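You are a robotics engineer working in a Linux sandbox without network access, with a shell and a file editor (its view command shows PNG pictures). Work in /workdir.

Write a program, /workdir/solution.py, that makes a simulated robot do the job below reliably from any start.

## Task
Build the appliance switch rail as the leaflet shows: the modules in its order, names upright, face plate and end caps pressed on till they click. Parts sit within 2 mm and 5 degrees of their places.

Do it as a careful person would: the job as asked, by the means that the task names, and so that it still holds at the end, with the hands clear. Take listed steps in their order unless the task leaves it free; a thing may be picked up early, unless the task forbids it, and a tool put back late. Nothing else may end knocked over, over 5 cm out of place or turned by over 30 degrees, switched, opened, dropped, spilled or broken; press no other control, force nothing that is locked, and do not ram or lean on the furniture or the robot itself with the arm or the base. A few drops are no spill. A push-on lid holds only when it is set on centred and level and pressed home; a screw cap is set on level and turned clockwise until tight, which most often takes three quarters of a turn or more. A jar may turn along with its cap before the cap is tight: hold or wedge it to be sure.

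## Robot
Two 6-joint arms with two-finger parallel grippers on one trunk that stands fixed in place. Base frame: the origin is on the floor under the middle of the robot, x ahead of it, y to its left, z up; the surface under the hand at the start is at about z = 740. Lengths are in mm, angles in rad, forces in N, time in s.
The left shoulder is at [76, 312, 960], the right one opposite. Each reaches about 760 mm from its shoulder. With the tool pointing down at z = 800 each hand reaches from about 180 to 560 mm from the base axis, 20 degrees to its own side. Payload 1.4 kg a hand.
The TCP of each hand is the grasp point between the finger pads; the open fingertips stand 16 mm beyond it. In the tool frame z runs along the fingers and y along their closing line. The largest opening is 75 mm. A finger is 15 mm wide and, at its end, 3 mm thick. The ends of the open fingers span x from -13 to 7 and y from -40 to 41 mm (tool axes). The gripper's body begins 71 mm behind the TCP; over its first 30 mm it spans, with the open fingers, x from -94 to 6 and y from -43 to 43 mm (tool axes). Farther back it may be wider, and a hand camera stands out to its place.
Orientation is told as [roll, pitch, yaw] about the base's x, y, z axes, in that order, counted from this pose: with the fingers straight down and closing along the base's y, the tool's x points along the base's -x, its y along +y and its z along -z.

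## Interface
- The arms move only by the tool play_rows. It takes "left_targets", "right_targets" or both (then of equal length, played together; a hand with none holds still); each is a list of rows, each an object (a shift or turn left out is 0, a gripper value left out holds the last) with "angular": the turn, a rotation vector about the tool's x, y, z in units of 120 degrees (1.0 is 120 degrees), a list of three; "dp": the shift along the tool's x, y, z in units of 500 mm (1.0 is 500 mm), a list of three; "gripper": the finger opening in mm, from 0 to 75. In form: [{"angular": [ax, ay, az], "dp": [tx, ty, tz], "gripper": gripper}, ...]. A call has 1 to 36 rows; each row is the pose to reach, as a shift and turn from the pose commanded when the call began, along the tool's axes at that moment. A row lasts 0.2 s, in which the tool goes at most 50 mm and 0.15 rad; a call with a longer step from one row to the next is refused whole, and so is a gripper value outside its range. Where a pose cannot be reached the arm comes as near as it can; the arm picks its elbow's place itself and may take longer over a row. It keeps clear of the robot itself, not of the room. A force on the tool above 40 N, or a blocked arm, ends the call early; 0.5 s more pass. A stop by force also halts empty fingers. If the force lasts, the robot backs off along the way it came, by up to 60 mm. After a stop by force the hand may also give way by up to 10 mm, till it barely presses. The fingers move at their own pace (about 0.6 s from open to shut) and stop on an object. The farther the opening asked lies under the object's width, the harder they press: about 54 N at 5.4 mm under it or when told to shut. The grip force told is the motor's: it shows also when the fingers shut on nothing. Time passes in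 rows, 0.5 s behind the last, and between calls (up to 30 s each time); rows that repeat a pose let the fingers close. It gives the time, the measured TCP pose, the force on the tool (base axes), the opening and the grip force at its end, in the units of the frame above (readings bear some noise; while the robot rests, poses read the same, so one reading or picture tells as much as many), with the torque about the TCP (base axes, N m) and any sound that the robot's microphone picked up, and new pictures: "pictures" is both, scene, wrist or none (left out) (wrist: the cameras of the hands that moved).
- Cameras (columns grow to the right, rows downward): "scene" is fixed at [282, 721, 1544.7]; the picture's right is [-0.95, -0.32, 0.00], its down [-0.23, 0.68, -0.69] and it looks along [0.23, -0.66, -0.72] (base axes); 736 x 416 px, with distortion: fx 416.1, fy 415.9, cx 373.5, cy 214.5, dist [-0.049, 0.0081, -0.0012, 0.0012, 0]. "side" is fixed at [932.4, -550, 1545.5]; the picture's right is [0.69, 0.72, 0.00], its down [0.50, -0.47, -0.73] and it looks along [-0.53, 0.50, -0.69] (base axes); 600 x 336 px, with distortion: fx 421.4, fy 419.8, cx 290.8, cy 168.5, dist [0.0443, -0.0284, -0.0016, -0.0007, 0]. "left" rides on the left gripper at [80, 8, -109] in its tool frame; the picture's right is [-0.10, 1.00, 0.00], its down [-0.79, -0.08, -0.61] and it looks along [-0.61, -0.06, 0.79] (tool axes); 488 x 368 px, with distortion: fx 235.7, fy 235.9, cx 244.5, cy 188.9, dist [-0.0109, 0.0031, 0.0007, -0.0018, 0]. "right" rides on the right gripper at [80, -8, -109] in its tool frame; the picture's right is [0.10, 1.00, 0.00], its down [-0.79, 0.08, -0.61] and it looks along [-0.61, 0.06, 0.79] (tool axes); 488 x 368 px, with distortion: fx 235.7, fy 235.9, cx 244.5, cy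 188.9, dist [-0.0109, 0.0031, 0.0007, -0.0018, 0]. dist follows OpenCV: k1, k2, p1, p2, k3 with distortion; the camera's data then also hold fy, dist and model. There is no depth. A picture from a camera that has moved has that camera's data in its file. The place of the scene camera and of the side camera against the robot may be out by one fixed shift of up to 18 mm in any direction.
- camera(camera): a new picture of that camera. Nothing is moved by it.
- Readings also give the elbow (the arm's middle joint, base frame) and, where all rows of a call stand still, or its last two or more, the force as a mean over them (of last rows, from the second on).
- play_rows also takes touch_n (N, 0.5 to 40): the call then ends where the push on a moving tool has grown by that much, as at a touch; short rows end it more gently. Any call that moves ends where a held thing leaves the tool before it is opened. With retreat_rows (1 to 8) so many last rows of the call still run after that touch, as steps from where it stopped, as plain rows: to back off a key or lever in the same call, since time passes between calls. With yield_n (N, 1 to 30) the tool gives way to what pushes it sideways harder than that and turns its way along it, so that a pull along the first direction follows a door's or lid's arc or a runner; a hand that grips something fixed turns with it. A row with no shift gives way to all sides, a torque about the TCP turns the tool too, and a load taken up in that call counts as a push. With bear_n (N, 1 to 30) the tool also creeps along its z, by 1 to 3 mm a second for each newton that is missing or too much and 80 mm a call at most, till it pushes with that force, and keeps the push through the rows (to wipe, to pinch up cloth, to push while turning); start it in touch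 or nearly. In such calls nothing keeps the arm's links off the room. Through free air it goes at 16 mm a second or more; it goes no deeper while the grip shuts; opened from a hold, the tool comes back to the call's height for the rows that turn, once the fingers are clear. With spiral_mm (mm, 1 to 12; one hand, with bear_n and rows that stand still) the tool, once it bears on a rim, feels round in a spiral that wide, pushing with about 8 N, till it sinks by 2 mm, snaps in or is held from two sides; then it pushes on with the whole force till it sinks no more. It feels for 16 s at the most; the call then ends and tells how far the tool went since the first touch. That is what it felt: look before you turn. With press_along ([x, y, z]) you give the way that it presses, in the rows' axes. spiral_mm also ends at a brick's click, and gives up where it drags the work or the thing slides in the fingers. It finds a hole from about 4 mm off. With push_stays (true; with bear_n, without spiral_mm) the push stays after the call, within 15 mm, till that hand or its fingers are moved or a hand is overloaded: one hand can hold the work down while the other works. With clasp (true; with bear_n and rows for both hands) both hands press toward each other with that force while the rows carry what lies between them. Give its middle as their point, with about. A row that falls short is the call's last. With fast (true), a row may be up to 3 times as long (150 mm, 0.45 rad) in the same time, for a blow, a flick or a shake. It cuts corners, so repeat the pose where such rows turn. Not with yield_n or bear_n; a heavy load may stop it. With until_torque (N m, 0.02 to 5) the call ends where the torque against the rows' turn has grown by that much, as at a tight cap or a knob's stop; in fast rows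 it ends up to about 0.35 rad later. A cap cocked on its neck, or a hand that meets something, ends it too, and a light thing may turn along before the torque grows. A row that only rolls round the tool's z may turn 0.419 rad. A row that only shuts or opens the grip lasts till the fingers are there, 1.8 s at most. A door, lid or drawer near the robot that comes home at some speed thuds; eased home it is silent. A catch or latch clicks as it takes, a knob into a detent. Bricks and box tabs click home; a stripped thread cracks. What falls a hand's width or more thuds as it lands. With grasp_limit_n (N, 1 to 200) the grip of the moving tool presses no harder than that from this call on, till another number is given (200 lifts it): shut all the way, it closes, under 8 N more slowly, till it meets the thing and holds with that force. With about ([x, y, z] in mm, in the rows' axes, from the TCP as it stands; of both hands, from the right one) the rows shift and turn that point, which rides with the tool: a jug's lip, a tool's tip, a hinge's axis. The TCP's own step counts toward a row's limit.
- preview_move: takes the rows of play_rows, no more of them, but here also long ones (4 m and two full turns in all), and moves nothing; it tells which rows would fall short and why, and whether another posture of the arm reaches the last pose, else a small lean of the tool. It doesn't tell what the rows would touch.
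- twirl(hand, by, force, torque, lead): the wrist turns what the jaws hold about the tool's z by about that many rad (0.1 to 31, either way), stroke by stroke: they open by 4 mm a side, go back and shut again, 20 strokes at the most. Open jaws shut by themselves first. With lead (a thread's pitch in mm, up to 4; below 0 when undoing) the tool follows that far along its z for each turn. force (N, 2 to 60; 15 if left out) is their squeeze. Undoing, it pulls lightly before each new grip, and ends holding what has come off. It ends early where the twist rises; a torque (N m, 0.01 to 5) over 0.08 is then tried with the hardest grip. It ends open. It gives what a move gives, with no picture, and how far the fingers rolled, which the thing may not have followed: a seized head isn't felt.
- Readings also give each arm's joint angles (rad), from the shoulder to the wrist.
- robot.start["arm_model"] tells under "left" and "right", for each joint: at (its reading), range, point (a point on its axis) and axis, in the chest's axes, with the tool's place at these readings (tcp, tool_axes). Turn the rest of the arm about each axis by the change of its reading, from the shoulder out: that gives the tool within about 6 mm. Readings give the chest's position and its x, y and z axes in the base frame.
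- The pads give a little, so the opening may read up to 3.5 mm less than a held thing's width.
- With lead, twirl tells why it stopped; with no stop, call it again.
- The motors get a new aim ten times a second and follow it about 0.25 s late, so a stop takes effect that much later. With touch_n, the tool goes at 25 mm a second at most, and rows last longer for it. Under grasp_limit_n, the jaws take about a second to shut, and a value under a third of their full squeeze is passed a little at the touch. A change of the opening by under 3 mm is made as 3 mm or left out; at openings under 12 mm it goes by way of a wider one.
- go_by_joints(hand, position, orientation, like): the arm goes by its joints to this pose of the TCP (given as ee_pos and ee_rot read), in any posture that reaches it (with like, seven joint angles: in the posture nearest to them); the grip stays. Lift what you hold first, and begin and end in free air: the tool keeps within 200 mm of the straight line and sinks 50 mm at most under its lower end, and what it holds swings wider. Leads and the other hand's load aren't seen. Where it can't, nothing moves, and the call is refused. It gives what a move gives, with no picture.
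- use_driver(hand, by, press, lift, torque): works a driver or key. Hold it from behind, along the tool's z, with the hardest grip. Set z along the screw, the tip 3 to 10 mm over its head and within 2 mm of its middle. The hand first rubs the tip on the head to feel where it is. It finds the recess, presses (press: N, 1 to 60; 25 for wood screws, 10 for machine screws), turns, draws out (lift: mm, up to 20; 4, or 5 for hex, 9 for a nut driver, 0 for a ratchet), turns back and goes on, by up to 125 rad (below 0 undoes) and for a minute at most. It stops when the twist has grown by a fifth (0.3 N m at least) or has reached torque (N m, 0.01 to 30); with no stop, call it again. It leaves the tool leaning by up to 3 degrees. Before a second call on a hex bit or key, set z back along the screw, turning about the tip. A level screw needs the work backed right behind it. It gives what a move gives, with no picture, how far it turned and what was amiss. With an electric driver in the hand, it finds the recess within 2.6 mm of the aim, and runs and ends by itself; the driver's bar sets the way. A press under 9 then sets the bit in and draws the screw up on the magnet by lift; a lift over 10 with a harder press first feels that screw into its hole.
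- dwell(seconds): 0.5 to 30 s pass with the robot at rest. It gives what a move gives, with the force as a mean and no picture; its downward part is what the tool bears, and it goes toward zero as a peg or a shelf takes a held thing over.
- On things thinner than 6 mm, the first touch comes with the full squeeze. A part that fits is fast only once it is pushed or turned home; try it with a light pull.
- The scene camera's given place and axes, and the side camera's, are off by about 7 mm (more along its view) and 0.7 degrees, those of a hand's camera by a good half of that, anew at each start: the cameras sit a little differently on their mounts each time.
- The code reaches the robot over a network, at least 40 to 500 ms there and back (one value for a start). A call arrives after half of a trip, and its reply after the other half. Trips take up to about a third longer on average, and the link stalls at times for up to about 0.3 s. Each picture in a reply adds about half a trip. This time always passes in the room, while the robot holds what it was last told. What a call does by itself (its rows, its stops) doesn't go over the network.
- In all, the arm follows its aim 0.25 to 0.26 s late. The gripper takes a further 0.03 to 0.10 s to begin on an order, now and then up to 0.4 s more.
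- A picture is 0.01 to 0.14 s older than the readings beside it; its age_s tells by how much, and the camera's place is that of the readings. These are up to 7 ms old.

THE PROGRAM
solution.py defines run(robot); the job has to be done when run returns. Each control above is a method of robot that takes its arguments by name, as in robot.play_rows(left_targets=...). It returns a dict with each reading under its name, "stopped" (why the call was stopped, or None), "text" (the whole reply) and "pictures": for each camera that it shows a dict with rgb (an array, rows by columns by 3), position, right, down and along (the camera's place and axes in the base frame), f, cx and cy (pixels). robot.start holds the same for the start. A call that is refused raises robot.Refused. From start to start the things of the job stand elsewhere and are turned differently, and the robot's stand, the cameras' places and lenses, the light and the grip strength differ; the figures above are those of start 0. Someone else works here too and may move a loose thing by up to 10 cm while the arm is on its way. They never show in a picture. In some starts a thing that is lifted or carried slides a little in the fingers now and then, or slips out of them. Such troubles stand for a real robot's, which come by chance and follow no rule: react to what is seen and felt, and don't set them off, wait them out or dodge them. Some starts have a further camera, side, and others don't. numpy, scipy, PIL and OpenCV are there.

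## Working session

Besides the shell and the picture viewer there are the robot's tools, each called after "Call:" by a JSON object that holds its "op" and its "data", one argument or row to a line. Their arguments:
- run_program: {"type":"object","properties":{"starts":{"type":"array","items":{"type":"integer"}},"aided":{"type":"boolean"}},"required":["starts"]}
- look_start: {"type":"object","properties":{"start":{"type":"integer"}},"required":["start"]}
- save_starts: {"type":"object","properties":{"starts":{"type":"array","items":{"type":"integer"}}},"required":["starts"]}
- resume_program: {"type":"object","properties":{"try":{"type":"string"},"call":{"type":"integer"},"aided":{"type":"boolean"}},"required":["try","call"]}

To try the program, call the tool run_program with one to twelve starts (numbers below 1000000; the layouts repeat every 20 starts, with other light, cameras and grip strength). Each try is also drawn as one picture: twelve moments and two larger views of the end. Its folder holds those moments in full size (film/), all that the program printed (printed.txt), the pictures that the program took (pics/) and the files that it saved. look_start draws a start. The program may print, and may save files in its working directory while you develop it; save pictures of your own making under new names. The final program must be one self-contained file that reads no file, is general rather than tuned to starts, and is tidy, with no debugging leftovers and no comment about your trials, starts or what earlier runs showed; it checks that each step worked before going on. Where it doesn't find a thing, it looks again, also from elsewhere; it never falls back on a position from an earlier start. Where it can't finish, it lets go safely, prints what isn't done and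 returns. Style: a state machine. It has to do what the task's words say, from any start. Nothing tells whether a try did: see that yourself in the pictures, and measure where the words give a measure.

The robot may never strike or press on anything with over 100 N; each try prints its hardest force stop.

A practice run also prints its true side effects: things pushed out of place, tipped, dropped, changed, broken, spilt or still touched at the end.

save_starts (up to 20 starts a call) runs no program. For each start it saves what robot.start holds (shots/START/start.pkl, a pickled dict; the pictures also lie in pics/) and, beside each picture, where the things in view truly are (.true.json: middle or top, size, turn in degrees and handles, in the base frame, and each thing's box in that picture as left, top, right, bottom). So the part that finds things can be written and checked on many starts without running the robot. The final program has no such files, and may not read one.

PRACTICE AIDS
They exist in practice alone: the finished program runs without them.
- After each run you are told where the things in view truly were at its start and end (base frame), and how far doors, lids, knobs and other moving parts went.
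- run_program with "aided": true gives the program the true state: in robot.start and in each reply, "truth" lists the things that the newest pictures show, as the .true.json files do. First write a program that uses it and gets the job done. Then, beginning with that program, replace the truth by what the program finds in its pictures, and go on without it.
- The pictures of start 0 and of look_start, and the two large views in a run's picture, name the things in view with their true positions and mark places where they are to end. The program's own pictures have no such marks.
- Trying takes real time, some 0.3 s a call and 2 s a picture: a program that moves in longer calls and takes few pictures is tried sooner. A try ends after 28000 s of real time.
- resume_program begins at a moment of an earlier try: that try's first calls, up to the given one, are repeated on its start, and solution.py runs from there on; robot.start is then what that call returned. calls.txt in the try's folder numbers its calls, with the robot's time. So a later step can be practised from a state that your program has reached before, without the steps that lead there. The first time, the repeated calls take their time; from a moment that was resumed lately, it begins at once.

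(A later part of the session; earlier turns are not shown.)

```bash
cd /workdir; cat src/a_geom.py src/b_kit.py src/c_view.py
```

```text
"""Builds the appliance switch rail with two soft arms and their hand cameras.

The arm readings are some degrees off, so every picture is fitted to edge models of the kit.
One Kalman filter holds the poses of the parts and the reading errors of both arms.
Parts go in corner first, which lets the soft joints take up the last millimetres.
Lengths are in mm, forces in N; angles are in rad unless a name or a table says degrees.
"""
from functools import partial
from itertools import cycle, permutations, product

import cv2
import numpy as np

# --------------------------------------------------------------------------- poses

X, Y, Z = np.eye(3)


def rotation(rotvec):
    return cv2.Rodrigues(np.asarray(rotvec, float))[0]


def rotvec_of(R):
    v = np.array([R[2, 1] - R[1, 2], R[0, 2] - R[2, 0], R[1, 0] - R[0, 1]]) / 2
    sine, cosine = np.linalg.norm(v), (np.trace(R) - 1) / 2
    if cosine < -0.9:
        return cv2.Rodrigues(R)[0].ravel()
    return v * np.arctan2(sine, cosine) / sine if sine > 1e-12 else v


def pose(place=(0, 0, 0), R=None):
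    T = np.eye(4)
    T[:3, 3] = place
    if R is not None:
        T[:3, :3] = R
    return T


def shift(x=0.0, y=0.0, z=0.0):
    return pose((x, y, z))


def turn(axis, degrees):
    return pose(R=rotation(axis * np.radians(degrees)))


def inverse(T):
    return pose(-T[:3, :3].T @ T[:3, 3], T[:3, :3].T)


def carry(T, points):
    return np.asarray(points, float) @ T[:3, :3].T + T[:3, 3]


def about(point, motion):
    """The motion carried out about a point."""
    return pose(point) @ motion @ pose(-np.asarray(point, float))


def from_twist(twist):
    return pose(twist[:3], rotation(twist[3:]))


def to_twist(T):
    return np.r_[T[:3, 3], rotvec_of(T[:3, :3])]


def blend(A, B, share):
    return A @ from_twist(to_twist(inverse(A) @ B) * share)


def heading(T):
    return np.degrees(np.arctan2(T[1, 0], T[0, 0]))


def gap(A, B):
    """Distance in mm and angle in degrees between two poses."""
    twist = to_twist(inverse(A) @ B)
    return np.linalg.norm(twist[:3]), np.degrees(np.linalg.norm(twist[3:]))


def adjoint(T):
    """Maps a small twist in the frame T to the same motion in T's parent frame."""
    R = T[:3, :3]
    return np.block([[R, np.cross(T[:3, 3], R.T).T], [np.zeros((3, 3)), R]])


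DOWN = pose(R=np.diag([-1.0, 1.0, -1.0]))


def pointing(yaw, tilt):
    """Fingers down, leaning by tilt degrees toward the direction yaw; the camera is behind."""
    return turn(Z, yaw) @ turn(Y, -tilt) @ DOWN


# --------------------------------------------------------------------------- the kit
# Part frames: x across the rail, y along it toward the gland, z up from the part's underside.

TABLE_Z, BOARD_Z, BOARD_THICK = 740.0, 752.0, 10.3
BOARD_HALF = (125.0, 430.0)
PITCH = 28.0
SLOT_Y = (3.5 - np.arange(8)) * PITCH
TROUGH_HIGH, GRID_HIGH, PLATE_HIGH, MODULE_HIGH, CAP_HIGH = 34.0, 15.8, 13.5, 43.7, 24.3
GRID_SINK, MODULE_SINK, PIN_LONG = 8.0, 28.3, 10.6
CAP_Y = 138.2


class Shape:
    """Edge points with their directions and face normals, and boxes that block the view."""

    def __init__(self, spacing=2.0):
        self.spacing = spacing
        self.points, self.along, self.normals, self.boxes = [], [], [], []

    def edge(self, a, b, normal_a, normal_b):
        a, b = np.array(a, float), np.array(b, float)
        length = np.linalg.norm(b - a)
        count = max(1, int((length - 2) / self.spacing))
        margin = min(1.5 / length, 1 / 3)
        for share in margin + (1 - 2 * margin) * (np.arange(count) + 0.5) / count:
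            self.points.append(a + (b - a) * share)
            self.along.append((b - a) / length)
            self.normals.append([normal_a, normal_b])

    def rim(self, hx, hy, z, y=0.0, up=1, out=1, ends=True):
        for s in (1, -1):
            self.edge((s * hx, y - hy, z), (s * hx, y + hy, z), up * Z, out * s * X)
            if ends:
                self.edge((-hx, y + s * hy, z), (hx, y + s * hy, z), up * Z, out * s * Y)

    def posts(self, hx, hy, low, high):
        for s in (1, -1):
            for t in (1, -1):
                self.edge((s * hx, t * hy, low), (s * hx, t * hy, high), s * X, t * Y)

    def ring(self, centre, radius):
        for angle in np.arange(12) * np.pi / 6:
            self.points.append(centre + radius * np.array([np.cos(angle), np.sin(angle), 0]))
            self.along.append([-np.sin(angle), np.cos(angle), 0])
            self.normals.append([Z, Z])

    def box(self, xs, ys, zs):
        self.boxes.append([[min(xs), min(ys), min(zs)], [max(xs), max(ys), max(zs)]])

    def ladder(self, hx, hy, low, high, window_x, window_y):
        for s in (1, -1):
            self.box((s * window_x, s * hx), (-hy, hy), (low, high))
        for ys in zip(np.r_[hy, SLOT_Y - window_y], np.r_[SLOT_Y + window_y, -hy]):
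            self.box((-window_x, window_x), ys, (low, high))
        self.rim(hx, hy, high)
        self.posts(hx, hy, 0, high)
        for y in SLOT_Y:
            self.rim(window_x, window_y, high, y, out=-1)

    def finish(self):
        for name in ("points", "along", "normals", "boxes"):
            setattr(self, name, np.array(getattr(self, name), float))
        self.low, self.high = self.boxes[:, 0].min(0), self.boxes[:, 1].max(0)
        self.centre = (self.low + self.high) / 2
        self.radius = np.linalg.norm(self.high - self.centre)
        return self


def make_shapes():
    board = Shape(6.0)
    board.rim(*BOARD_HALF, 0)
    board.rim(*BOARD_HALF, -BOARD_THICK, up=-1)
    board.box((-BOARD_HALF[0], BOARD_HALF[0]), (-BOARD_HALF[1], BOARD_HALF[1]), (-BOARD_THICK, -0.6))

    trough = Shape()
    for s in (1, -1):
        trough.box((s * 24, s * 26.9), (-150.2, 150.2), (0, TROUGH_HIGH))
        trough.box((-26.9, 26.9), (s * 125.6, s * 150.2), (0, TROUGH_HIGH))
        for t in (1, -1):
            trough.ring(np.array([t * 14, s * CAP_Y, TROUGH_HIGH]), 4.1)
    trough.box((-26.9, 26.9), (-150.2, 150.2), (0, 2))
    trough.rim(26.9, 150.2, TROUGH_HIGH)
    trough.rim(24, 125.6, TROUGH_HIGH, out=-1)
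    trough.posts(26.9, 150.2, 8, TROUGH_HIGH)

    grid = Shape()
    grid.ladder(23.5, 125, 0, GRID_HIGH, 18.2, 11.45)
    grid.rim(23.5, 125, 0, up=-1)

    plate = Shape()
    plate.ladder(27, 125, PLATE_HIGH - 2, PLATE_HIGH, 15.7, 11.15)
    plate.rim(27, 125, 0, up=-1, ends=False)
    for s in (1, -1):
        plate.box((s * 25, s * 27), (-125, 125), (0, PLATE_HIGH))

    module = Shape()
    flange = MODULE_SINK + 1.5
    module.box((-17.6, 17.6), (-10.7, 10.7), (0, MODULE_SINK))
    module.box((-21.2, 21.2), (-13, 13), (MODULE_SINK, flange))
    module.box((-14.75, 14.75), (-10.4, 10.4), (flange, MODULE_HIGH))
    module.rim(17.6, 10.7, 0, up=-1)
    module.posts(17.6, 10.7, 0, MODULE_SINK)
    module.rim(21.2, 13, flange)
    module.rim(14.75, 10.4, MODULE_HIGH)
    module.posts(14.75, 10.4, flange, MODULE_HIGH)

    cap = Shape()
    cap.box((-26.3, 26.3), (-11.3, 11.3), (PIN_LONG, CAP_HIGH))
    cap.rim(26.3, 11.3, CAP_HIGH)
    cap.rim(26.3, 11.3, PIN_LONG, up=-1)
    cap.posts(26.3, 11.3, PIN_LONG, CAP_HIGH)

    shapes = dict(board=board, trough=trough, grid=grid, plate=plate, module=module, cap=cap)
    return {kind: shape.finish() for kind, shape in shapes.items()}


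SHAPES = make_shapes()
COLOURS = ("red", "yellow", "green", "blue")
KIT = ([("trough", "pale"), ("grid", "dark"), ("plate", "pale")] + [("module", colour) for colour in COLOURS]
       + [("module", "pale")] * 4 + [("cap", "dark")] * 2)
LONG = ("trough", "grid", "plate")


def name_of(kind, colour):
    if kind == "module":
        return f"{colour} module" if colour in COLOURS else "fuse"
    return {"plate": "face plate", "cap": "end cap"}.get(kind, kind)


class Part:
    """A thing of the kit. Its pose T is in the room, in the tool frame of its holder, or on its base."""

    def __init__(self, kind, T, colour=None):
        self.kind, self.T, self.colour = kind, T, colour
        self.holder = self.base = None
        self.seen, self.match = 0, 0.0

    @property
    def name(self):
        return name_of(self.kind, self.colour)

    @property
    def shape(self):
        return SHAPES[self.kind]

    @property
    def world(self):
        if self.holder:
            return self.holder.tool @ self.T
        return self.base.T @ self.T if self.base else self.T

    def correct(self, step):
        self.T = self.T @ from_twist(step)


# --------------------------------------------------------------------------- pictures

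# Outline of the left hand's shut fingers as its camera sees them, in the tool frame.
FINGER_OUTLINE = np.array([
    [(5.8, -25.3, -57.8), (6.2, -24.8, -52.9), (6.0, -7.45, -11.1), (6.1, -1.8, 19.2),
     (1.6, -0.3, 16.85), (-5.25, -0.1, 16.2), (-18.1, -0.2, 2.55), (-54.7, -2.4, -40.55)],
    [(3.9, 24.95, -65.2), (5.95, 23.3, -48.9), (6.0, 7.4, -11.0), (6.0, 2.55, 15.7),
     (5.1, 0.35, 16.65), (-4.9, 0.15, 16.05), (-17.1, 0.2, 2.9), (-45.9, 2.05, -29.45)]])
FINGER_TIP = np.array([0.5, 0.0, 16.3])
RANDOM = np.random.default_rng(0)


def finger_outlines(side, opening):
    outlines = FINGER_OUTLINE + np.array([-Y, Y])[:, None] * opening / 2
    return outlines * (1, 1 if side == "left" else -1, 1)


def twisted(twists, points):
    """The points moved by each of the twists."""
    turned = np.array([rotation(twist[3:]).T for twist in twists], np.float32)
    return points.astype(np.float32) @ turned + twists[:, None, :3].astype(np.float32)


def climb(score, cov, tries):
    """The twist of the best score, from ever narrower random draws with the covariance cov."""
    root = np.linalg.cholesky(cov + 1e-10 * np.eye(6))
    best = np.zeros((1, 6))
    for width, count, keep in ((1.4, tries, 16), (0.45, tries // 2, 6), (0.15, tries // 4, 1)):
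        draws = np.r_[best, best[np.arange(count) % len(best)] + width * RANDOM.standard_normal((count, 6))]
        best = draws[np.argsort(0.002 * (draws ** 2).sum(1) - score(draws @ root.T))[:keep]]
    return root @ best[0]


def direction_of(normal):
    return np.round(np.arctan2(normal[:, 1], normal[:, 0]) * 8 / np.pi).astype(int) % 8


def edge_strengths(image):
    """Edge strength from 0 to 1 for eight directions of the edge's normal."""
    smooth = cv2.GaussianBlur(image, (0, 0), 0.8)
    gx, gy = cv2.Sobel(smooth, -1, 1, 0) / 8, cv2.Sobel(smooth, -1, 0, 1) / 8
    slopes = np.array([np.linalg.norm(gx * np.cos(a) + gy * np.sin(a), axis=2) for a in np.arange(8) * np.pi / 8], np.float32)
    strengths = np.maximum(slopes - 1.2 * np.roll(slopes, 4, 0), 0)
    return strengths / (strengths + 4)


def hsv(rgb):
    """Hue in degrees, saturation and value from 0 to 1."""
    rgb = np.asarray(rgb, np.float32)
    return np.moveaxis(cv2.cvtColor(rgb.reshape(1, -1, 3) / 255, cv2.COLOR_RGB2HSV).reshape(rgb.shape), -1, 0)


class View:
    """One picture with its camera model. T is the camera's pose."""

    def __init__(self, picture):
        self.rgb = picture["rgb"]
        self.height, self.width = self.rgb.shape[:2]
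        self.focal = np.array([picture["f"], picture.get("fy", picture["f"])])
        self.centre = np.array([picture["cx"], picture["cy"]]) - 0.5
        self.dist = np.array(picture.get("dist", np.zeros(5)), float)
        u, _, vt = np.linalg.svd(np.array([picture["right"], picture["down"], picture["along"]]).T)
        self.T = pose(picture["position"], u @ vt)
        self.image = cv2.GaussianBlur(12 * np.sqrt(self.rgb.astype(np.float32) + 6), (0, 0), 0.6)
        self.mask = np.zeros((self.height, self.width), np.uint8)
        self.maps = None
        wooden = self.wood() > 0.9
        self.wood_colour = np.percentile(self.rgb[wooden], 60, axis=0) if wooden.sum() > 2000 else None

    def pixels(self, points):
        """Pixels of points given in the camera frame."""
        depth = np.maximum(points[..., 2], 1e-3)
        x, y = np.clip(points[..., 0] / depth, -2, 2), np.clip(points[..., 1] / depth, -2, 2)
        k1, k2, p1, p2 = self.dist[:4].tolist()
        r2 = x * x + y * y
        radial = 1 + k1 * r2 + k2 * r2 * r2
        bent = np.stack([x * radial + 2 * p1 * x * y + p2 * (r2 + 2 * x * x),
                         y * radial + 2 * p2 * x * y + p1 * (r2 + 2 * y * y)], -1)
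        return bent * self.focal + self.centre

    def project(self, points):
        return self.pixels(carry(inverse(self.T), points))

    def cells(self, points):
        """Rows and columns of the pixels nearest to points given in the camera frame."""
        uv = self.pixels(points).round().astype(int)
        return np.clip(uv[..., 1], 0, self.height - 1), np.clip(uv[..., 0], 0, self.width - 1)

    def sample(self, uv, image=None):
        uv = uv.astype(np.float32)
        image = self.image if image is None else image
        return cv2.remap(image, uv[..., 0], uv[..., 1], cv2.INTER_LINEAR, borderMode=cv2.BORDER_REPLICATE)

    def clear(self, uv):
        """Which pixels lie in the picture and aren't hidden by the gripper."""
        u, v = uv[..., 0], uv[..., 1]
        inside = (u > 3) & (u < self.width - 4) & (v > 3) & (v < self.height - 4)
        return inside & (self.mask[(v * inside).astype(int), (u * inside).astype(int)] == 0)

    def hide_gripper(self, outlines, mount):
        fingers = self.pixels(carry(inverse(mount), outlines))
        for uv in fingers:
            polygon = np.r_[uv, [(uv[-1, 0], self.height), (uv[0, 0], self.height)]]
            cv2.fillPoly(self.mask, [polygon.round().astype(np.int32)], 1)
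        self.mask[int(fingers[:, 0, 1].min()) - 8:] = 1
        self.mask = cv2.dilate(self.mask, np.ones((7, 7), np.uint8))

    def visible(self, part, parts):
        """Indices of the part's edge points that this camera can see."""
        shape, T = part.shape, part.world
        eye = carry(inverse(T), self.T[:3, 3])
        rays = eye - shape.points
        facing = np.einsum("nkj,nj->nk", shape.normals, rays).max(1) > 0.08 * np.linalg.norm(rays, axis=1)
        local = carry(inverse(self.T) @ T, shape.points)
        index = np.flatnonzero(facing & (local[:, 2] > 30) & self.clear(self.pixels(local)))
        for other in parts:
            if not len(index):
                break
            M = inverse(other.world) @ T
            points = carry(M, shape.points[index])
            rays = carry(M, eye) - points
            share = np.clip(((other.shape.centre - points) * rays).sum(1) / (rays * rays).sum(1), 0, 1)
            near = np.linalg.norm(points + share[:, None] * rays - other.shape.centre, axis=1) < other.shape.radius + 1
            if not near.any():
                continue
            points, rays = points[near, None], rays[near, None] + 1e-9
            shrink, start = (0.3, 0.0) if other is part else (-0.5, 0.005)
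            a = (other.shape.boxes[:, 0] + shrink - points) / rays
            b = (other.shape.boxes[:, 1] - shrink - points) / rays
            enter, leave = np.minimum(a, b).max(2), np.maximum(a, b).min(2)
            near[near] = ((enter < leave) & (leave > start) & (enter < 1) & ((enter > start) | (other is not part))).any(1)
            index = index[~near]
        return index

    def edges(self, M, points, along):
        """Camera points, pixels, pixel normals and pixels per mm of edges in the frame M."""
        local = carry(M, points)
        uv = self.pixels(local)
        tangent = (self.pixels(local + 0.1 * along @ M[:3, :3].T) - uv) * 10
        scale = np.maximum(np.linalg.norm(tangent, axis=1), 1e-9)
        return local, uv, np.c_[-tangent[:, 1], tangent[:, 0]] / scale[:, None], scale

    def find_edges(self, uv, normal, spread):
        """Offset along the normal and weight of the best edge near each pixel."""
        reach = int(2 * spread + 1.5)
        steps = np.arange(-reach - 0.5, reach + 0.6, 0.5)
        line = uv[:, None] + steps[:, None] * normal[:, None]
        tangent = np.c_[normal[:, 1], -normal[:, 0]][:, None]
        profile = sum(self.sample(line + k * tangent) for k in (-1, 0, 1)) / 3
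        slope = np.linalg.norm(profile[:, 2:] - profile[:, :-2], axis=2)
        before, at, after, steps = slope[:, :-2], slope[:, 1:-1], slope[:, 2:], steps[2:-2]
        score = (at >= before) * (at > after) * at / (at + 12) * np.exp(-steps ** 2 / (2 * spread ** 2))
        best = np.arange(len(uv)), score.argmax(1)
        a, b, c = before[best], at[best], after[best]
        offset = steps[best[1]] + 0.5 * np.clip(0.5 * (a - c) / np.minimum(a - 2 * b + c, -1e-6), -1, 1)
        return offset, np.clip((b - 3) / 10, 0, 1) * (score[best] > 0)

    def pull(self, local, normal):
        """How the pixels move along their normals with a twist of the points about the camera."""
        depth = local[:, 2:]
        linear = self.focal[0] * np.c_[normal, -(normal * local[:, :2]).sum(1, keepdims=True) / depth] / depth
        return np.c_[linear, np.cross(local, linear)]

    def edge_maps(self):
        if self.maps is None:
            self.maps = np.array([cv2.GaussianBlur(np.where(self.mask > 0, np.float32(0.15), strength), (0, 0), 0.8)
                                  for strength in edge_strengths(self.image)])
        return self.maps

    def wood(self):
        """How much each pixel looks like the board's wood, from 0 to 1."""
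        hue, saturation, _ = hsv(cv2.GaussianBlur(self.rgb, (0, 0), 1.0))
        return np.clip((saturation - 0.2) / 0.12, 0, 1) * np.clip((14 - np.abs(hue - 29)) / 5, 0, 1)

    def flatten(self, T, half, step, image):
        """An image as it lies on the xy plane of T, rows along x, and which of its cells are in view."""
        xs, ys = (np.arange(-h, h + 1e-6, step) for h in half)
        uv = self.project(carry(T, np.stack(np.broadcast_arrays(xs[:, None], ys[None], 0.0), -1)))
        return self.sample(uv, image), self.clear(uv)

    def search(self, chosen, parts, cov, tries):
        """The twist of the chosen parts about the camera, drawn from cov, that fits the edges best."""
        found = []
        for part in chosen:
            index = self.visible(part, parts)
            if len(index):
                found.append(self.edges(inverse(self.T) @ part.world, part.shape.points[index], part.shape.along[index]))
        if sum(len(local) for local, *_ in found) < 12:
            return np.zeros(6)
        local, _, normal, scale = (np.concatenate(column) for column in zip(*found))
        some = np.random.default_rng(0).permutation(len(local))[:260]
        local, weight, direction = local[some], np.minimum(scale[some], 2), direction_of(normal[some])
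        maps = self.edge_maps()

        def score(twists):
            return maps[(direction, *self.cells(twisted(twists, local)))] @ weight / weight.sum()

        return climb(score, cov, tries)

    def search_wood(self, board, cov, tries):
        """The twist of the board about the camera that lays its outline where the wood ends."""
        M = inverse(self.T) @ board.T
        top = np.flatnonzero((board.shape.points[:, 2] == 0) & (carry(M, board.shape.points)[:, 2] > 60))[::2]
        points, outward = board.shape.points[top], board.shape.normals[top, 1]
        near = ((inverse(M)[:3, 3] - points) * outward).sum(1) > 0
        inner, outer = carry(M, points - 5 * outward), carry(M, points + 5 * outward - np.outer(near, BOARD_THICK * Z))
        wood = np.where(self.mask > 0, 0.4, cv2.GaussianBlur(self.wood(), (0, 0), 1.5))
        wood[[0, -1]] = wood[:, [0, -1]] = 0.4
        return climb(lambda twists: (wood[self.cells(twisted(twists, inner))] - wood[self.cells(twisted(twists, outer))]).mean(1), cov, tries)


def fit_mount(view, side, opening, nominal):
    """The camera's true pose in the tool frame, from the outline of the fingers in its picture."""
    points, along, inward = [], [], []
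    for outline, sign in zip(finger_outlines(side, opening), (1, -1) if side == "left" else (-1, 1)):
        for a, b, count in zip(outline, outline[1:], (5, 14, 10, 1, 4, 8, 12)):
            for share in (np.arange(count) + 0.5) / count:
                points.append(a + (b - a) * share)
                along.append((b - a) / np.linalg.norm(b - a))
                inward.append(sign)
    points, along = np.array(points), np.array(along)
    local, _, normal, _ = view.edges(inverse(nominal), points, along)
    shifts = np.array(np.meshgrid(*[np.arange(-8, 8.1)] * 3)).reshape(3, -1).T
    uv = view.pixels(local + shifts[:, None])
    grey = cv2.GaussianBlur(view.image.sum(2), (0, 0), 1.0)
    contrast = (view.sample(uv - 1.5 * normal, grey) - view.sample(uv + 1.5 * normal, grey)) * inward
    mount = nominal @ pose(-shifts[(contrast / (np.abs(contrast) + 40)).sum(1).argmax()])
    prior = np.diag(1 / np.array([3, 3, 3, 0.004, 0.004, 0.004]) ** 2)
    for spread in (3, 2, 2, 1.5, 1.2, 1, 1):
        local, uv, normal, _ = view.edges(inverse(mount), points, along)
        offset, weight = view.find_edges(uv, normal, spread)
        weight = 3 * weight / (1 + (2 * offset / spread) ** 2)
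        J = -view.pull(local, normal)
        away = to_twist(inverse(nominal) @ mount)
        mount = mount @ from_twist(np.linalg.solve(prior + (J.T * weight) @ J, J.T @ (weight * offset) - prior @ away))
    return mount
```

```bash
cd /workdir; cat src/d_belief.py src/e_arm.py
```

```text
# --------------------------------------------------------------------------- the filter

POOR_MATCH = 0.65
# Errors of an arm's readings: joint offsets, joint flex, base shift, fixed and passing twist of the tool.
ERROR_SPREAD = np.r_[0.02, 0.03, 0.05, 0.07, 0.05, 0.05, [0.04] * 6, [5.0] * 6, [0.01] * 3, [1.3] * 3, [0.004] * 3]
JOLT_SPREAD = np.r_[np.zeros(21), [3.0] * 3, [0.012] * 3]


def spread6(flat, high, tip, spin):
    """Covariance of a part's pose: mm sideways, mm up, degrees of tipping, degrees about z."""
    return np.diag(np.r_[flat, flat, high, np.radians([tip, tip, spin])] ** 2)


def in_grip(part, across, slide, rock, swing):
    """Covariance of a held part: between the pads it mostly slides toward the fingertips and swings."""
    M = adjoint(inverse(part.T))
    return M @ np.diag(np.r_[0.5 * slide, across, slide, np.radians([rock, swing, rock])] ** 2) @ M.T


def nudged(part):
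    """Covariance of a part that has slid in the fingers or been pushed a little."""
    return in_grip(part, 0.3, 4.0, 0.5, 6.0) if part.holder else spread6(2.5, 0, 0, np.degrees(2 / part.shape.radius))


def mean_match(parts):
    weights = np.sqrt([part.seen for part in parts])
    return weights @ [part.match for part in parts] / weights.sum() if weights.any() else 1.0


class Belief:
    """Joint Kalman filter over the reading errors of the arms and the poses of the parts."""

    def __init__(self):
        self.cov = np.zeros((0, 0))
        self.rows = {}
        self.parts = []

    def enter(self, thing, cov):
        """Takes a thing in, or forgets what was known about it."""
        if thing not in self.rows:
            self.rows[thing] = slice(len(self.cov), len(self.cov) + len(cov))
            self.cov = np.pad(self.cov, (0, len(cov)))
            if isinstance(thing, Part):
                self.parts.append(thing)
        rows = self.rows[thing]
        self.cov[rows], self.cov[:, rows] = 0, 0
        self.cov[rows, rows] = cov

    def forget(self, part):
        self.enter(part, np.eye(6))
        self.parts.remove(part)

    def anchor(self, board, arms, flat, spin):
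        """Lets the board define the room's frame; the doubt about its place goes to both arms alike."""
        self.enter(board, spread6(0.1, 0.3, 0.02, 0.01))
        common = np.zeros((len(self.cov), 3))
        for arm in arms:
            first = self.rows[arm].start
            common[first, 2] = arm.axes[0, 2]
            common[first + 12:first + 15] = np.c_[X, Y, np.cross(Z, arm.pivots[0] - board.T[:3, 3])]
        self.cov += common @ np.diag([flat ** 2, flat ** 2, np.radians(spin) ** 2]) @ common.T

    def attach(self, part, base, T):
        """From now on the part rides on its base, near the pose T there."""
        part.base, part.T = base, T
        self.enter(part, spread6(0.3, 0.2, 0.05, np.degrees(0.3 / part.shape.radius)))

    def loosen(self, thing, cov):
        self.cov[self.rows[thing], self.rows[thing]] += cov

    def fade(self, arm, keep, noise):
        """Lets the passing share of an arm's error decay while the arm moves."""
        rows = slice(self.rows[arm].stop - 6, self.rows[arm].stop)
        arm.error[-6:] *= keep
        self.cov[rows] *= keep
        self.cov[:, rows] *= keep
        self.cov[rows, rows] += noise

    def correct(self, step):
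        for thing, rows in self.rows.items():
            thing.correct(step[rows])

    def snapshot(self):
        states = [(thing.T, thing.seen, thing.match) if isinstance(thing, Part) else thing.error.copy() for thing in self.rows]
        return self.cov.copy(), states

    def restore(self, snapshot):
        self.cov = snapshot[0].copy()
        for thing, state in zip(self.rows, snapshot[1]):
            if isinstance(thing, Part):
                thing.T, thing.seen, thing.match = state
            else:
                thing.correct(state - thing.error)

    def observe(self, arm, view, firm=()):
        """Fits the picture. Where the fit is poor, it tries again with more freedom and keeps the best."""
        parts = [part for part in self.parts if part.holder in (None, arm)]
        scene = [part for part in parts if not part.holder]
        before = self.snapshot()
        self.update(arm, view, parts)
        best, kept = mean_match(parts), self.snapshot()
        poor = [part for part in parts if part.seen > 40 and part.match < POOR_MATCH and part not in firm
                and part.kind not in ("board", "trough") and not part.base]
        retries = [(0.01, {part: nudged(part) for part in poor})] if poor else []
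        if mean_match(scene) < (0.88 if len(scene) == 1 else 0.78):
            retries += [(0.02, {arm: np.diag(JOLT_SPREAD ** 2)}), (0.04, {arm: np.diag((0.25 * ERROR_SPREAD) ** 2)})]
        for margin, freedom in retries:
            self.restore(before)
            for thing, cov in freedom.items():
                self.loosen(thing, cov)
            self.update(arm, view, parts)
            if mean_match(parts) > best + margin:
                best, kept = mean_match(parts), self.snapshot()
        self.restore(kept)
        view.T = arm.camera

    def doubt(self, part):
        """Roughly how far, in mm, the part's edges may lie from where they are thought to be."""
        variance = np.diag(self.cov)[self.rows[part]]
        return np.sqrt(variance[:3].max() + variance[3:].max() * part.shape.radius ** 2)

    def align(self, arm, view, thing, search, narrowing=1.0):
        """Moves an arm's or a part's estimate to where a search of the picture puts it, and returns the step."""
        view.T, own = arm.camera, self.rows[thing]
        J = -arm.camera_jacobian() if thing is arm else adjoint(inverse(view.T) @ thing.world)
        cov = J @ self.cov[own, own] @ J.T
        twist = search(cov * narrowing ** 2, 6000 if np.trace(cov[3:, 3:]) > 0.025 ** 2 else 1200)
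        step = np.zeros(len(self.cov))
        step[own] = self.cov[own, own] @ J.T @ np.linalg.solve(cov + 1e-10 * np.eye(6), twist)
        self.correct(step)
        return step

    def update(self, arm, view, parts):
        """One filter step with a picture of the arm's camera: coarse searches, then a fit to the edges."""
        rows, prior = self.rows[arm], np.linalg.inv(self.cov)
        vague = [part for part in parts if self.doubt(part) > (1.5 if part.holder else 2.5) and not part.base]
        known = [part for part in parts if not part.holder and (part.base or part) not in vague]
        if len(parts) == 1:
            total = self.align(arm, view, arm, partial(view.search_wood, parts[0]))
            total += self.align(arm, view, arm, partial(view.search, known, parts), 0.2)
        else:
            total = self.align(arm, view, arm, partial(view.search, known, parts))
        for thing in vague:
            riders = [part for part in parts if (part.base or part) is thing]
            total += self.align(arm, view, thing, partial(view.search, riders, parts))
        for stage, spread in enumerate((2.5, 2.0, 1.6, 1.3, 1.1, 1.1) if len(parts) > 1 else (4, 4, 3, 2.5, 2, 1.6, 1.3, 1.1)):
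            view.T = arm.camera
            if stage % 2 == 0:
                shown = [(part, view.visible(part, parts)) for part in parts]
            found = []
            for part, index in shown:
                part.seen, part.match = len(index), 0.0
                if len(index):
                    points = part.shape.points[index]
                    _, uv, normal, scale = view.edges(inverse(view.T) @ part.world, points, part.shape.along[index])
                    offset, weight = view.find_edges(uv, normal, spread)
                    part.match = np.mean((np.abs(offset) < 1) & (weight > 0.1))
                    found.append((part, points, uv + offset[:, None] * normal, normal, weight * np.minimum(scale / 1.5, 1)))
            for _ in range(2):
                information, gradient = prior.copy(), -prior @ total
                to_camera, camera_jacobian = inverse(arm.camera), arm.camera_jacobian()
                for part, points, target, normal, weight in found:
                    M = to_camera @ part.world
                    local = carry(M, points)
                    miss = ((target - view.pixels(local)) * normal).sum(1)
                    weight = 0.7 * weight / (1 + (2 * miss / spread) ** 2)
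                    pull = view.pull(local, normal)
                    chain = np.zeros((6, len(prior)))
                    chain[:, self.rows[part]] = adjoint(M)
                    if part.base:
                        chain[:, self.rows[part.base]] = adjoint(to_camera @ part.base.T)
                    if part.holder is not arm:
                        chain[:, rows] = -camera_jacobian
                    information += chain.T @ ((pull.T * weight) @ pull) @ chain
                    gradient += chain.T @ (pull.T @ (weight * miss))
                step = np.linalg.solve(information, gradient)
                total += step
                self.correct(step)
        cov = np.linalg.inv(information)
        self.cov = (cov + cov.T) / 2


# --------------------------------------------------------------------------- the arms

JOINTS = [0, 1, 3, 4, 5, 6]
STIFFNESS = np.array([80, 80, 80, 10, 10, 10]) * 1000.0
FRICTION_LAG = np.array([3.5, 17, 12, 8, 8, 7]) / 1000
BACKLASH = np.array([0.003, 0, 0, 0, 0, 0])
FLEX = np.array([0.1, 0.1, 0.04, 0.05, 0.12, 0.08])
STRAIGHTEST_ELBOW, EASY = 0.3, 0.6


class Trouble(Exception):
    """A step didn't work."""


class Lost(Trouble):
    def __init__(self, part):
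        super().__init__(f"the {part.name} isn't where it was")
        self.part = part


class Arm:
    """One arm, steered in joint space with allowance for its soft, sticky joints."""

    def __init__(self, robot, side, belief):
        self.robot, self.side, self.belief = robot, side, belief
        self.sign = 1 if side == "left" else -1
        model, chest = robot.start["arm_model"][side], np.array(robot.start["chest position"])
        self.zero = np.array(model["at"])[JOINTS]
        self.limits = np.array(model["range"])[JOINTS].T
        self.pivots = np.array(model["point"])[JOINTS] + chest
        axes = np.array(model["axis"])[JOINTS]
        self.axes = axes / np.linalg.norm(axes, axis=1, keepdims=True)
        u, _, vt = np.linalg.svd(np.array(model["tool_axes"]).T)
        self.zero_tool = pose(np.array(model["tcp"]) + chest, u @ vt)
        self.error = np.zeros(len(ERROR_SPREAD))
        belief.enter(self, np.diag(ERROR_SPREAD ** 2))
        self.sag, self.lag = np.zeros(6), FRICTION_LAG.copy()
        self.held, self.adrift, self.clicked = None, True, False
        self.q = np.array(robot.start[side + "_joint angles"])[JOINTS]
        self.ordered, self.slack = self.q, np.zeros(6)
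        self.read(robot.start)
        self.ordered, self.last_look = self.q, self.tool
        view = View(robot.start["pictures"][side])
        self.mount = fit_mount(view, side, self.opening, inverse(self.reading) @ view.T)

    def forward(self, q):
        """Pose of the tool and its Jacobian in the base frame."""
        T, axes, pivots = np.eye(4), [], []
        for axis, pivot, angle in zip(self.axes, self.pivots, q - self.zero):
            axes.append(T[:3, :3] @ axis)
            pivots.append(carry(T, pivot))
            R = rotation(axis * angle)
            T = T @ pose(pivot - R @ pivot, R)
        T = T @ self.zero_tool
        return T, np.hstack([np.cross(axes, T[:3, 3] - np.array(pivots)), axes]).T

    def solve(self, T, q, low=-np.inf, high=np.inf):
        """Joint angles near q and within bounds for a pose of the model, and the distance that remains."""
        scale = np.array([1, 1, 1, 200, 200, 200])
        q = np.clip(q, low, high)
        for _ in range(60):
            now, J = self.forward(q)
            miss = np.r_[T[:3, 3] - now[:3, 3], rotvec_of(T[:3, :3] @ now[:3, :3].T)] * scale
            J = J * scale[:, None]
            step = np.linalg.solve(J.T @ J + 20 * np.eye(6), J.T @ miss)
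            J = J * ~((q <= low) & (step < 0) | (q >= high) & (step > 0))
            step = np.linalg.solve(J.T @ J + 20 * np.eye(6), J.T @ miss)
            if np.abs(step).max() < 2e-5:
                break
            q = np.clip(q + step * min(1, 0.3 / np.abs(step).max()), low, high)
        return q, np.linalg.norm(miss)

    def joints_for(self, T, q):
        """Joint readings at which the unloaded tool truly has the pose T, and the distance that remains."""
        offsets, base, tool = self.error[:6], self.error[12:15], self.error[15:21] + self.error[21:]
        low, high = self.limits[0] + 0.04, self.limits[1] - 0.04
        low[2] = STRAIGHTEST_ELBOW
        q, miss = self.solve(pose(-base) @ T @ inverse(from_twist(tool)), q + offsets, low + offsets, high + offsets)
        return q - offsets, miss

    def ease(self, T):
        """How far a pose is from a straight elbow and from the joints' stops; 0 if it is out of reach."""
        q, miss = self.joints_for(T, self.zero)
        return 0.0 if miss > 0.5 else min(q[2], 0.1 + 4 * np.abs(self.limits - q).min())

    def eased(self, T):
        """The pose T, leaning outward as far as is needed to reach it with ease."""
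        outward = (T[:3, 3] - self.pivots[0]) * (1, 1, 0)
        axis = np.cross(outward / np.linalg.norm(outward), Z)
        best = 0.0, T
        for lean in range(0, 40, 3):
            leaning = about(T[:3, 3], turn(axis, lean)) @ T
            ease = self.ease(leaning)
            if ease > EASY:
                return leaning
            if ease > best[0] + 0.05:
                best = ease, leaning
        return best[1]

    def correct(self, step):
        self.error += step
        self.locate()

    def locate(self):
        self.links = self.q - self.slack - (FLEX + self.error[6:12]) * self.load
        T, self.jacobian = self.forward(self.links + self.error[:6])
        self.tool = pose(self.error[12:15]) @ T @ from_twist(self.error[15:21] + self.error[21:])

    @property
    def camera(self):
        return self.tool @ self.mount

    def camera_jacobian(self):
        """Twist of the camera in its own frame for a change of each error term."""
        to_tool = adjoint(pose(R=self.tool[:3, :3].T))
        joints = to_tool @ self.jacobian
        return adjoint(inverse(self.mount)) @ np.hstack([joints, -joints * self.load, to_tool[:, :3], np.eye(6), np.eye(6)])

    def read(self, reply):
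        roll, pitch, yaw = np.degrees(reply[self.side + "_ee_rot"])
        self.reading = pose(reply[self.side + "_ee_pos"]) @ turn(Z, yaw) @ turn(Y, pitch) @ turn(X, roll) @ DOWN
        self.q = self.solve(self.reading, np.array(reply[self.side + "_joint angles"])[JOINTS])[0]
        stretch = self.ordered - self.q - self.sag
        self.load = stretch - np.clip(stretch, -self.lag, self.lag)
        self.opening = reply[self.side + "_grip_width"]
        self.force = np.array(reply[self.side + "_ft_force"])
        self.reply = reply
        self.clicked |= any(line.startswith("heard") and ("snap" in line or "click" in line) for line in reply["text"].split("\n"))
        self.locate()

    def play(self, orders, grip=None, **options):
        """Sends joint orders as rows."""
        steps = [self.ordered]
        for order in orders:
            distance, angle = gap(self.forward(steps[-1])[0], self.forward(order)[0])
            count = int(max(distance / 45, angle / 8)) + 1
            steps.extend(np.linspace(steps[-1], order, count + 1)[1:])
        for first in range(1, len(steps), 36):
            chunk, origin = steps[first:first + 36], inverse(self.forward(self.ordered)[0])
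            twists = [to_twist(origin @ self.forward(order)[0]) for order in chunk]
            rows = [{"dp": list(t[:3] / 500), "angular": list(t[3:] / np.radians(120))} for t in twists]
            if grip is not None:
                rows = [dict(row, gripper=float(grip)) for row in rows]
            reply = self.robot.play_rows(**{self.side + "_targets": rows}, **options)
            for order in chunk:
                q = np.clip(self.q, order - self.sag - self.lag, order - self.sag + self.lag)
                self.q, self.slack = q, np.clip(self.slack + q - self.q, -BACKLASH, BACKLASH)
            self.ordered = chunk[-1]
            self.read(reply)
            if reply["stopped"]:
                self.ordered, self.adrift = self.q, True
                self.read(reply)
                raise Trouble(f"the {self.side} arm was stopped: {reply['stopped']}")

    def follow(self, poses, forces=None, grip=None, **options):
        """Leads the tool through true poses, one a row, pushing with the given forces."""
        links, orders = self.links, []
        lead = np.clip((self.ordered - self.q - self.sag) / self.lag, -1, 1)
        slack = self.slack
        for k, T in enumerate(poses):
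            previous, (links, miss) = links, self.joints_for(T, links)
            if miss > 25:
                raise Trouble(f"the {self.side} hand can't reach {T[:3, 3].round()}")
            lead = np.clip(lead + (links - previous) / (0.1 * self.lag), -1, 1)
            slack = np.clip(slack + (links - previous) * 10, -BACKLASH, BACKLASH)
            q = links + slack
            orders.append(q + self.sag + lead * self.lag)
            if forces is not None:
                orders[-1] += (1 + FLEX) * (self.forward(q)[1].T @ forces[k]) / STIFFNESS
        self.play(orders, grip, **options)
        if forces is None and not self.adrift:
            miss = np.clip(q - self.q, -0.02, 0.02) * (np.abs(lead) > 0.9)
            self.sag += 0.4 * miss
            self.lag = np.clip(self.lag + 0.15 * miss * lead, 0.4 * FRICTION_LAG, 2 * FRICTION_LAG)

    def move(self, *waypoints, pace=35.0, grip=None, **options):
        """Moves through free air along straight lines and eases into the last pose."""
        poses, start = [], self.tool
        for T in waypoints:
            distance, angle = gap(start, T)
            length = max(distance / pace, angle / min(6.5, pace / 3), 0.5)
            shares = np.arange(1, int(length) + 2) / (int(length) + 1)
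            if T is waypoints[-1]:
                last = 1 - 1 / len(shares)
                shares = np.r_[shares[:-1], 1 - (1 - last) * np.array([0.4, 0.12, 0.02, 0])]
            poses += [blend(start, T, share) for share in shares]
            start = T
        self.follow(poses, grip=grip, **options)

    def grip(self, opening, **options):
        self.play([self.ordered] * 3, opening, **options)

    def bear(self, force):
        """Presses straight down with a force."""
        aim, before = self.forward(self.ordered)[0], self.force[2]
        reply = self.robot.play_rows(**{self.side + "_targets": [{"dp": [0.0, 0.0, 0.0]}] * 10},
                                     bear_n=force, press_along=list(aim[:3, :3].T @ -Z))
        height = self.reading[2, 3]
        self.read(reply)
        J = self.forward(self.q)[1]
        stiffness = np.linalg.inv((J / STIFFNESS) @ J.T)[2, 2]
        crept = height - self.reading[2, 3] + (self.force[2] - before) / stiffness
        self.ordered = self.q if reply["stopped"] else self.solve(shift(z=-crept) @ aim, self.ordered)[0]
        self.read(reply)
        self.adrift = True

    def settle(self):
        """After a press the robot's aim is known only roughly; a move by the joints sets it anew."""
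        if self.adrift:
            reply = self.robot.go_by_joints(hand=self.side, position=self.reply[self.side + "_ee_pos"],
                                            orientation=self.reply[self.side + "_ee_rot"],
                                            like=self.reply[self.side + "_joint angles"])
            self.ordered, self.adrift = self.q, False
            self.read(reply)

    def snap(self):
        view = View(self.robot.camera(camera=self.side)["pictures"][self.side])
        view.hide_gripper(finger_outlines(self.side, self.opening), self.mount)
        view.T = self.camera
        return view

    def look(self, touching=False):
        """Takes a picture and brings the filter up to date with it."""
        view = self.snap()
        distance, angle = gap(self.last_look, self.tool)
        keep = np.exp(-distance / 200 - angle / 50 - (0.5 if touching else 0.06))
        self.belief.fade(self, keep, np.diag(ERROR_SPREAD[-6:] ** 2) * (1 - keep ** 2))
        self.locate()
        for part in self.belief.parts:
            if part.holder:
                self.belief.loosen(part, in_grip(part, 0.05, 0.12, 0.1, 0.4))
            elif part.kind != "board" and not part.base:
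                self.belief.loosen(part, spread6(0.08, 0, 0, np.degrees(0.05 / part.shape.radius)))
        self.belief.observe(self, view, [self.held] if touching else [])
        self.last_look = self.tool
        return view
```

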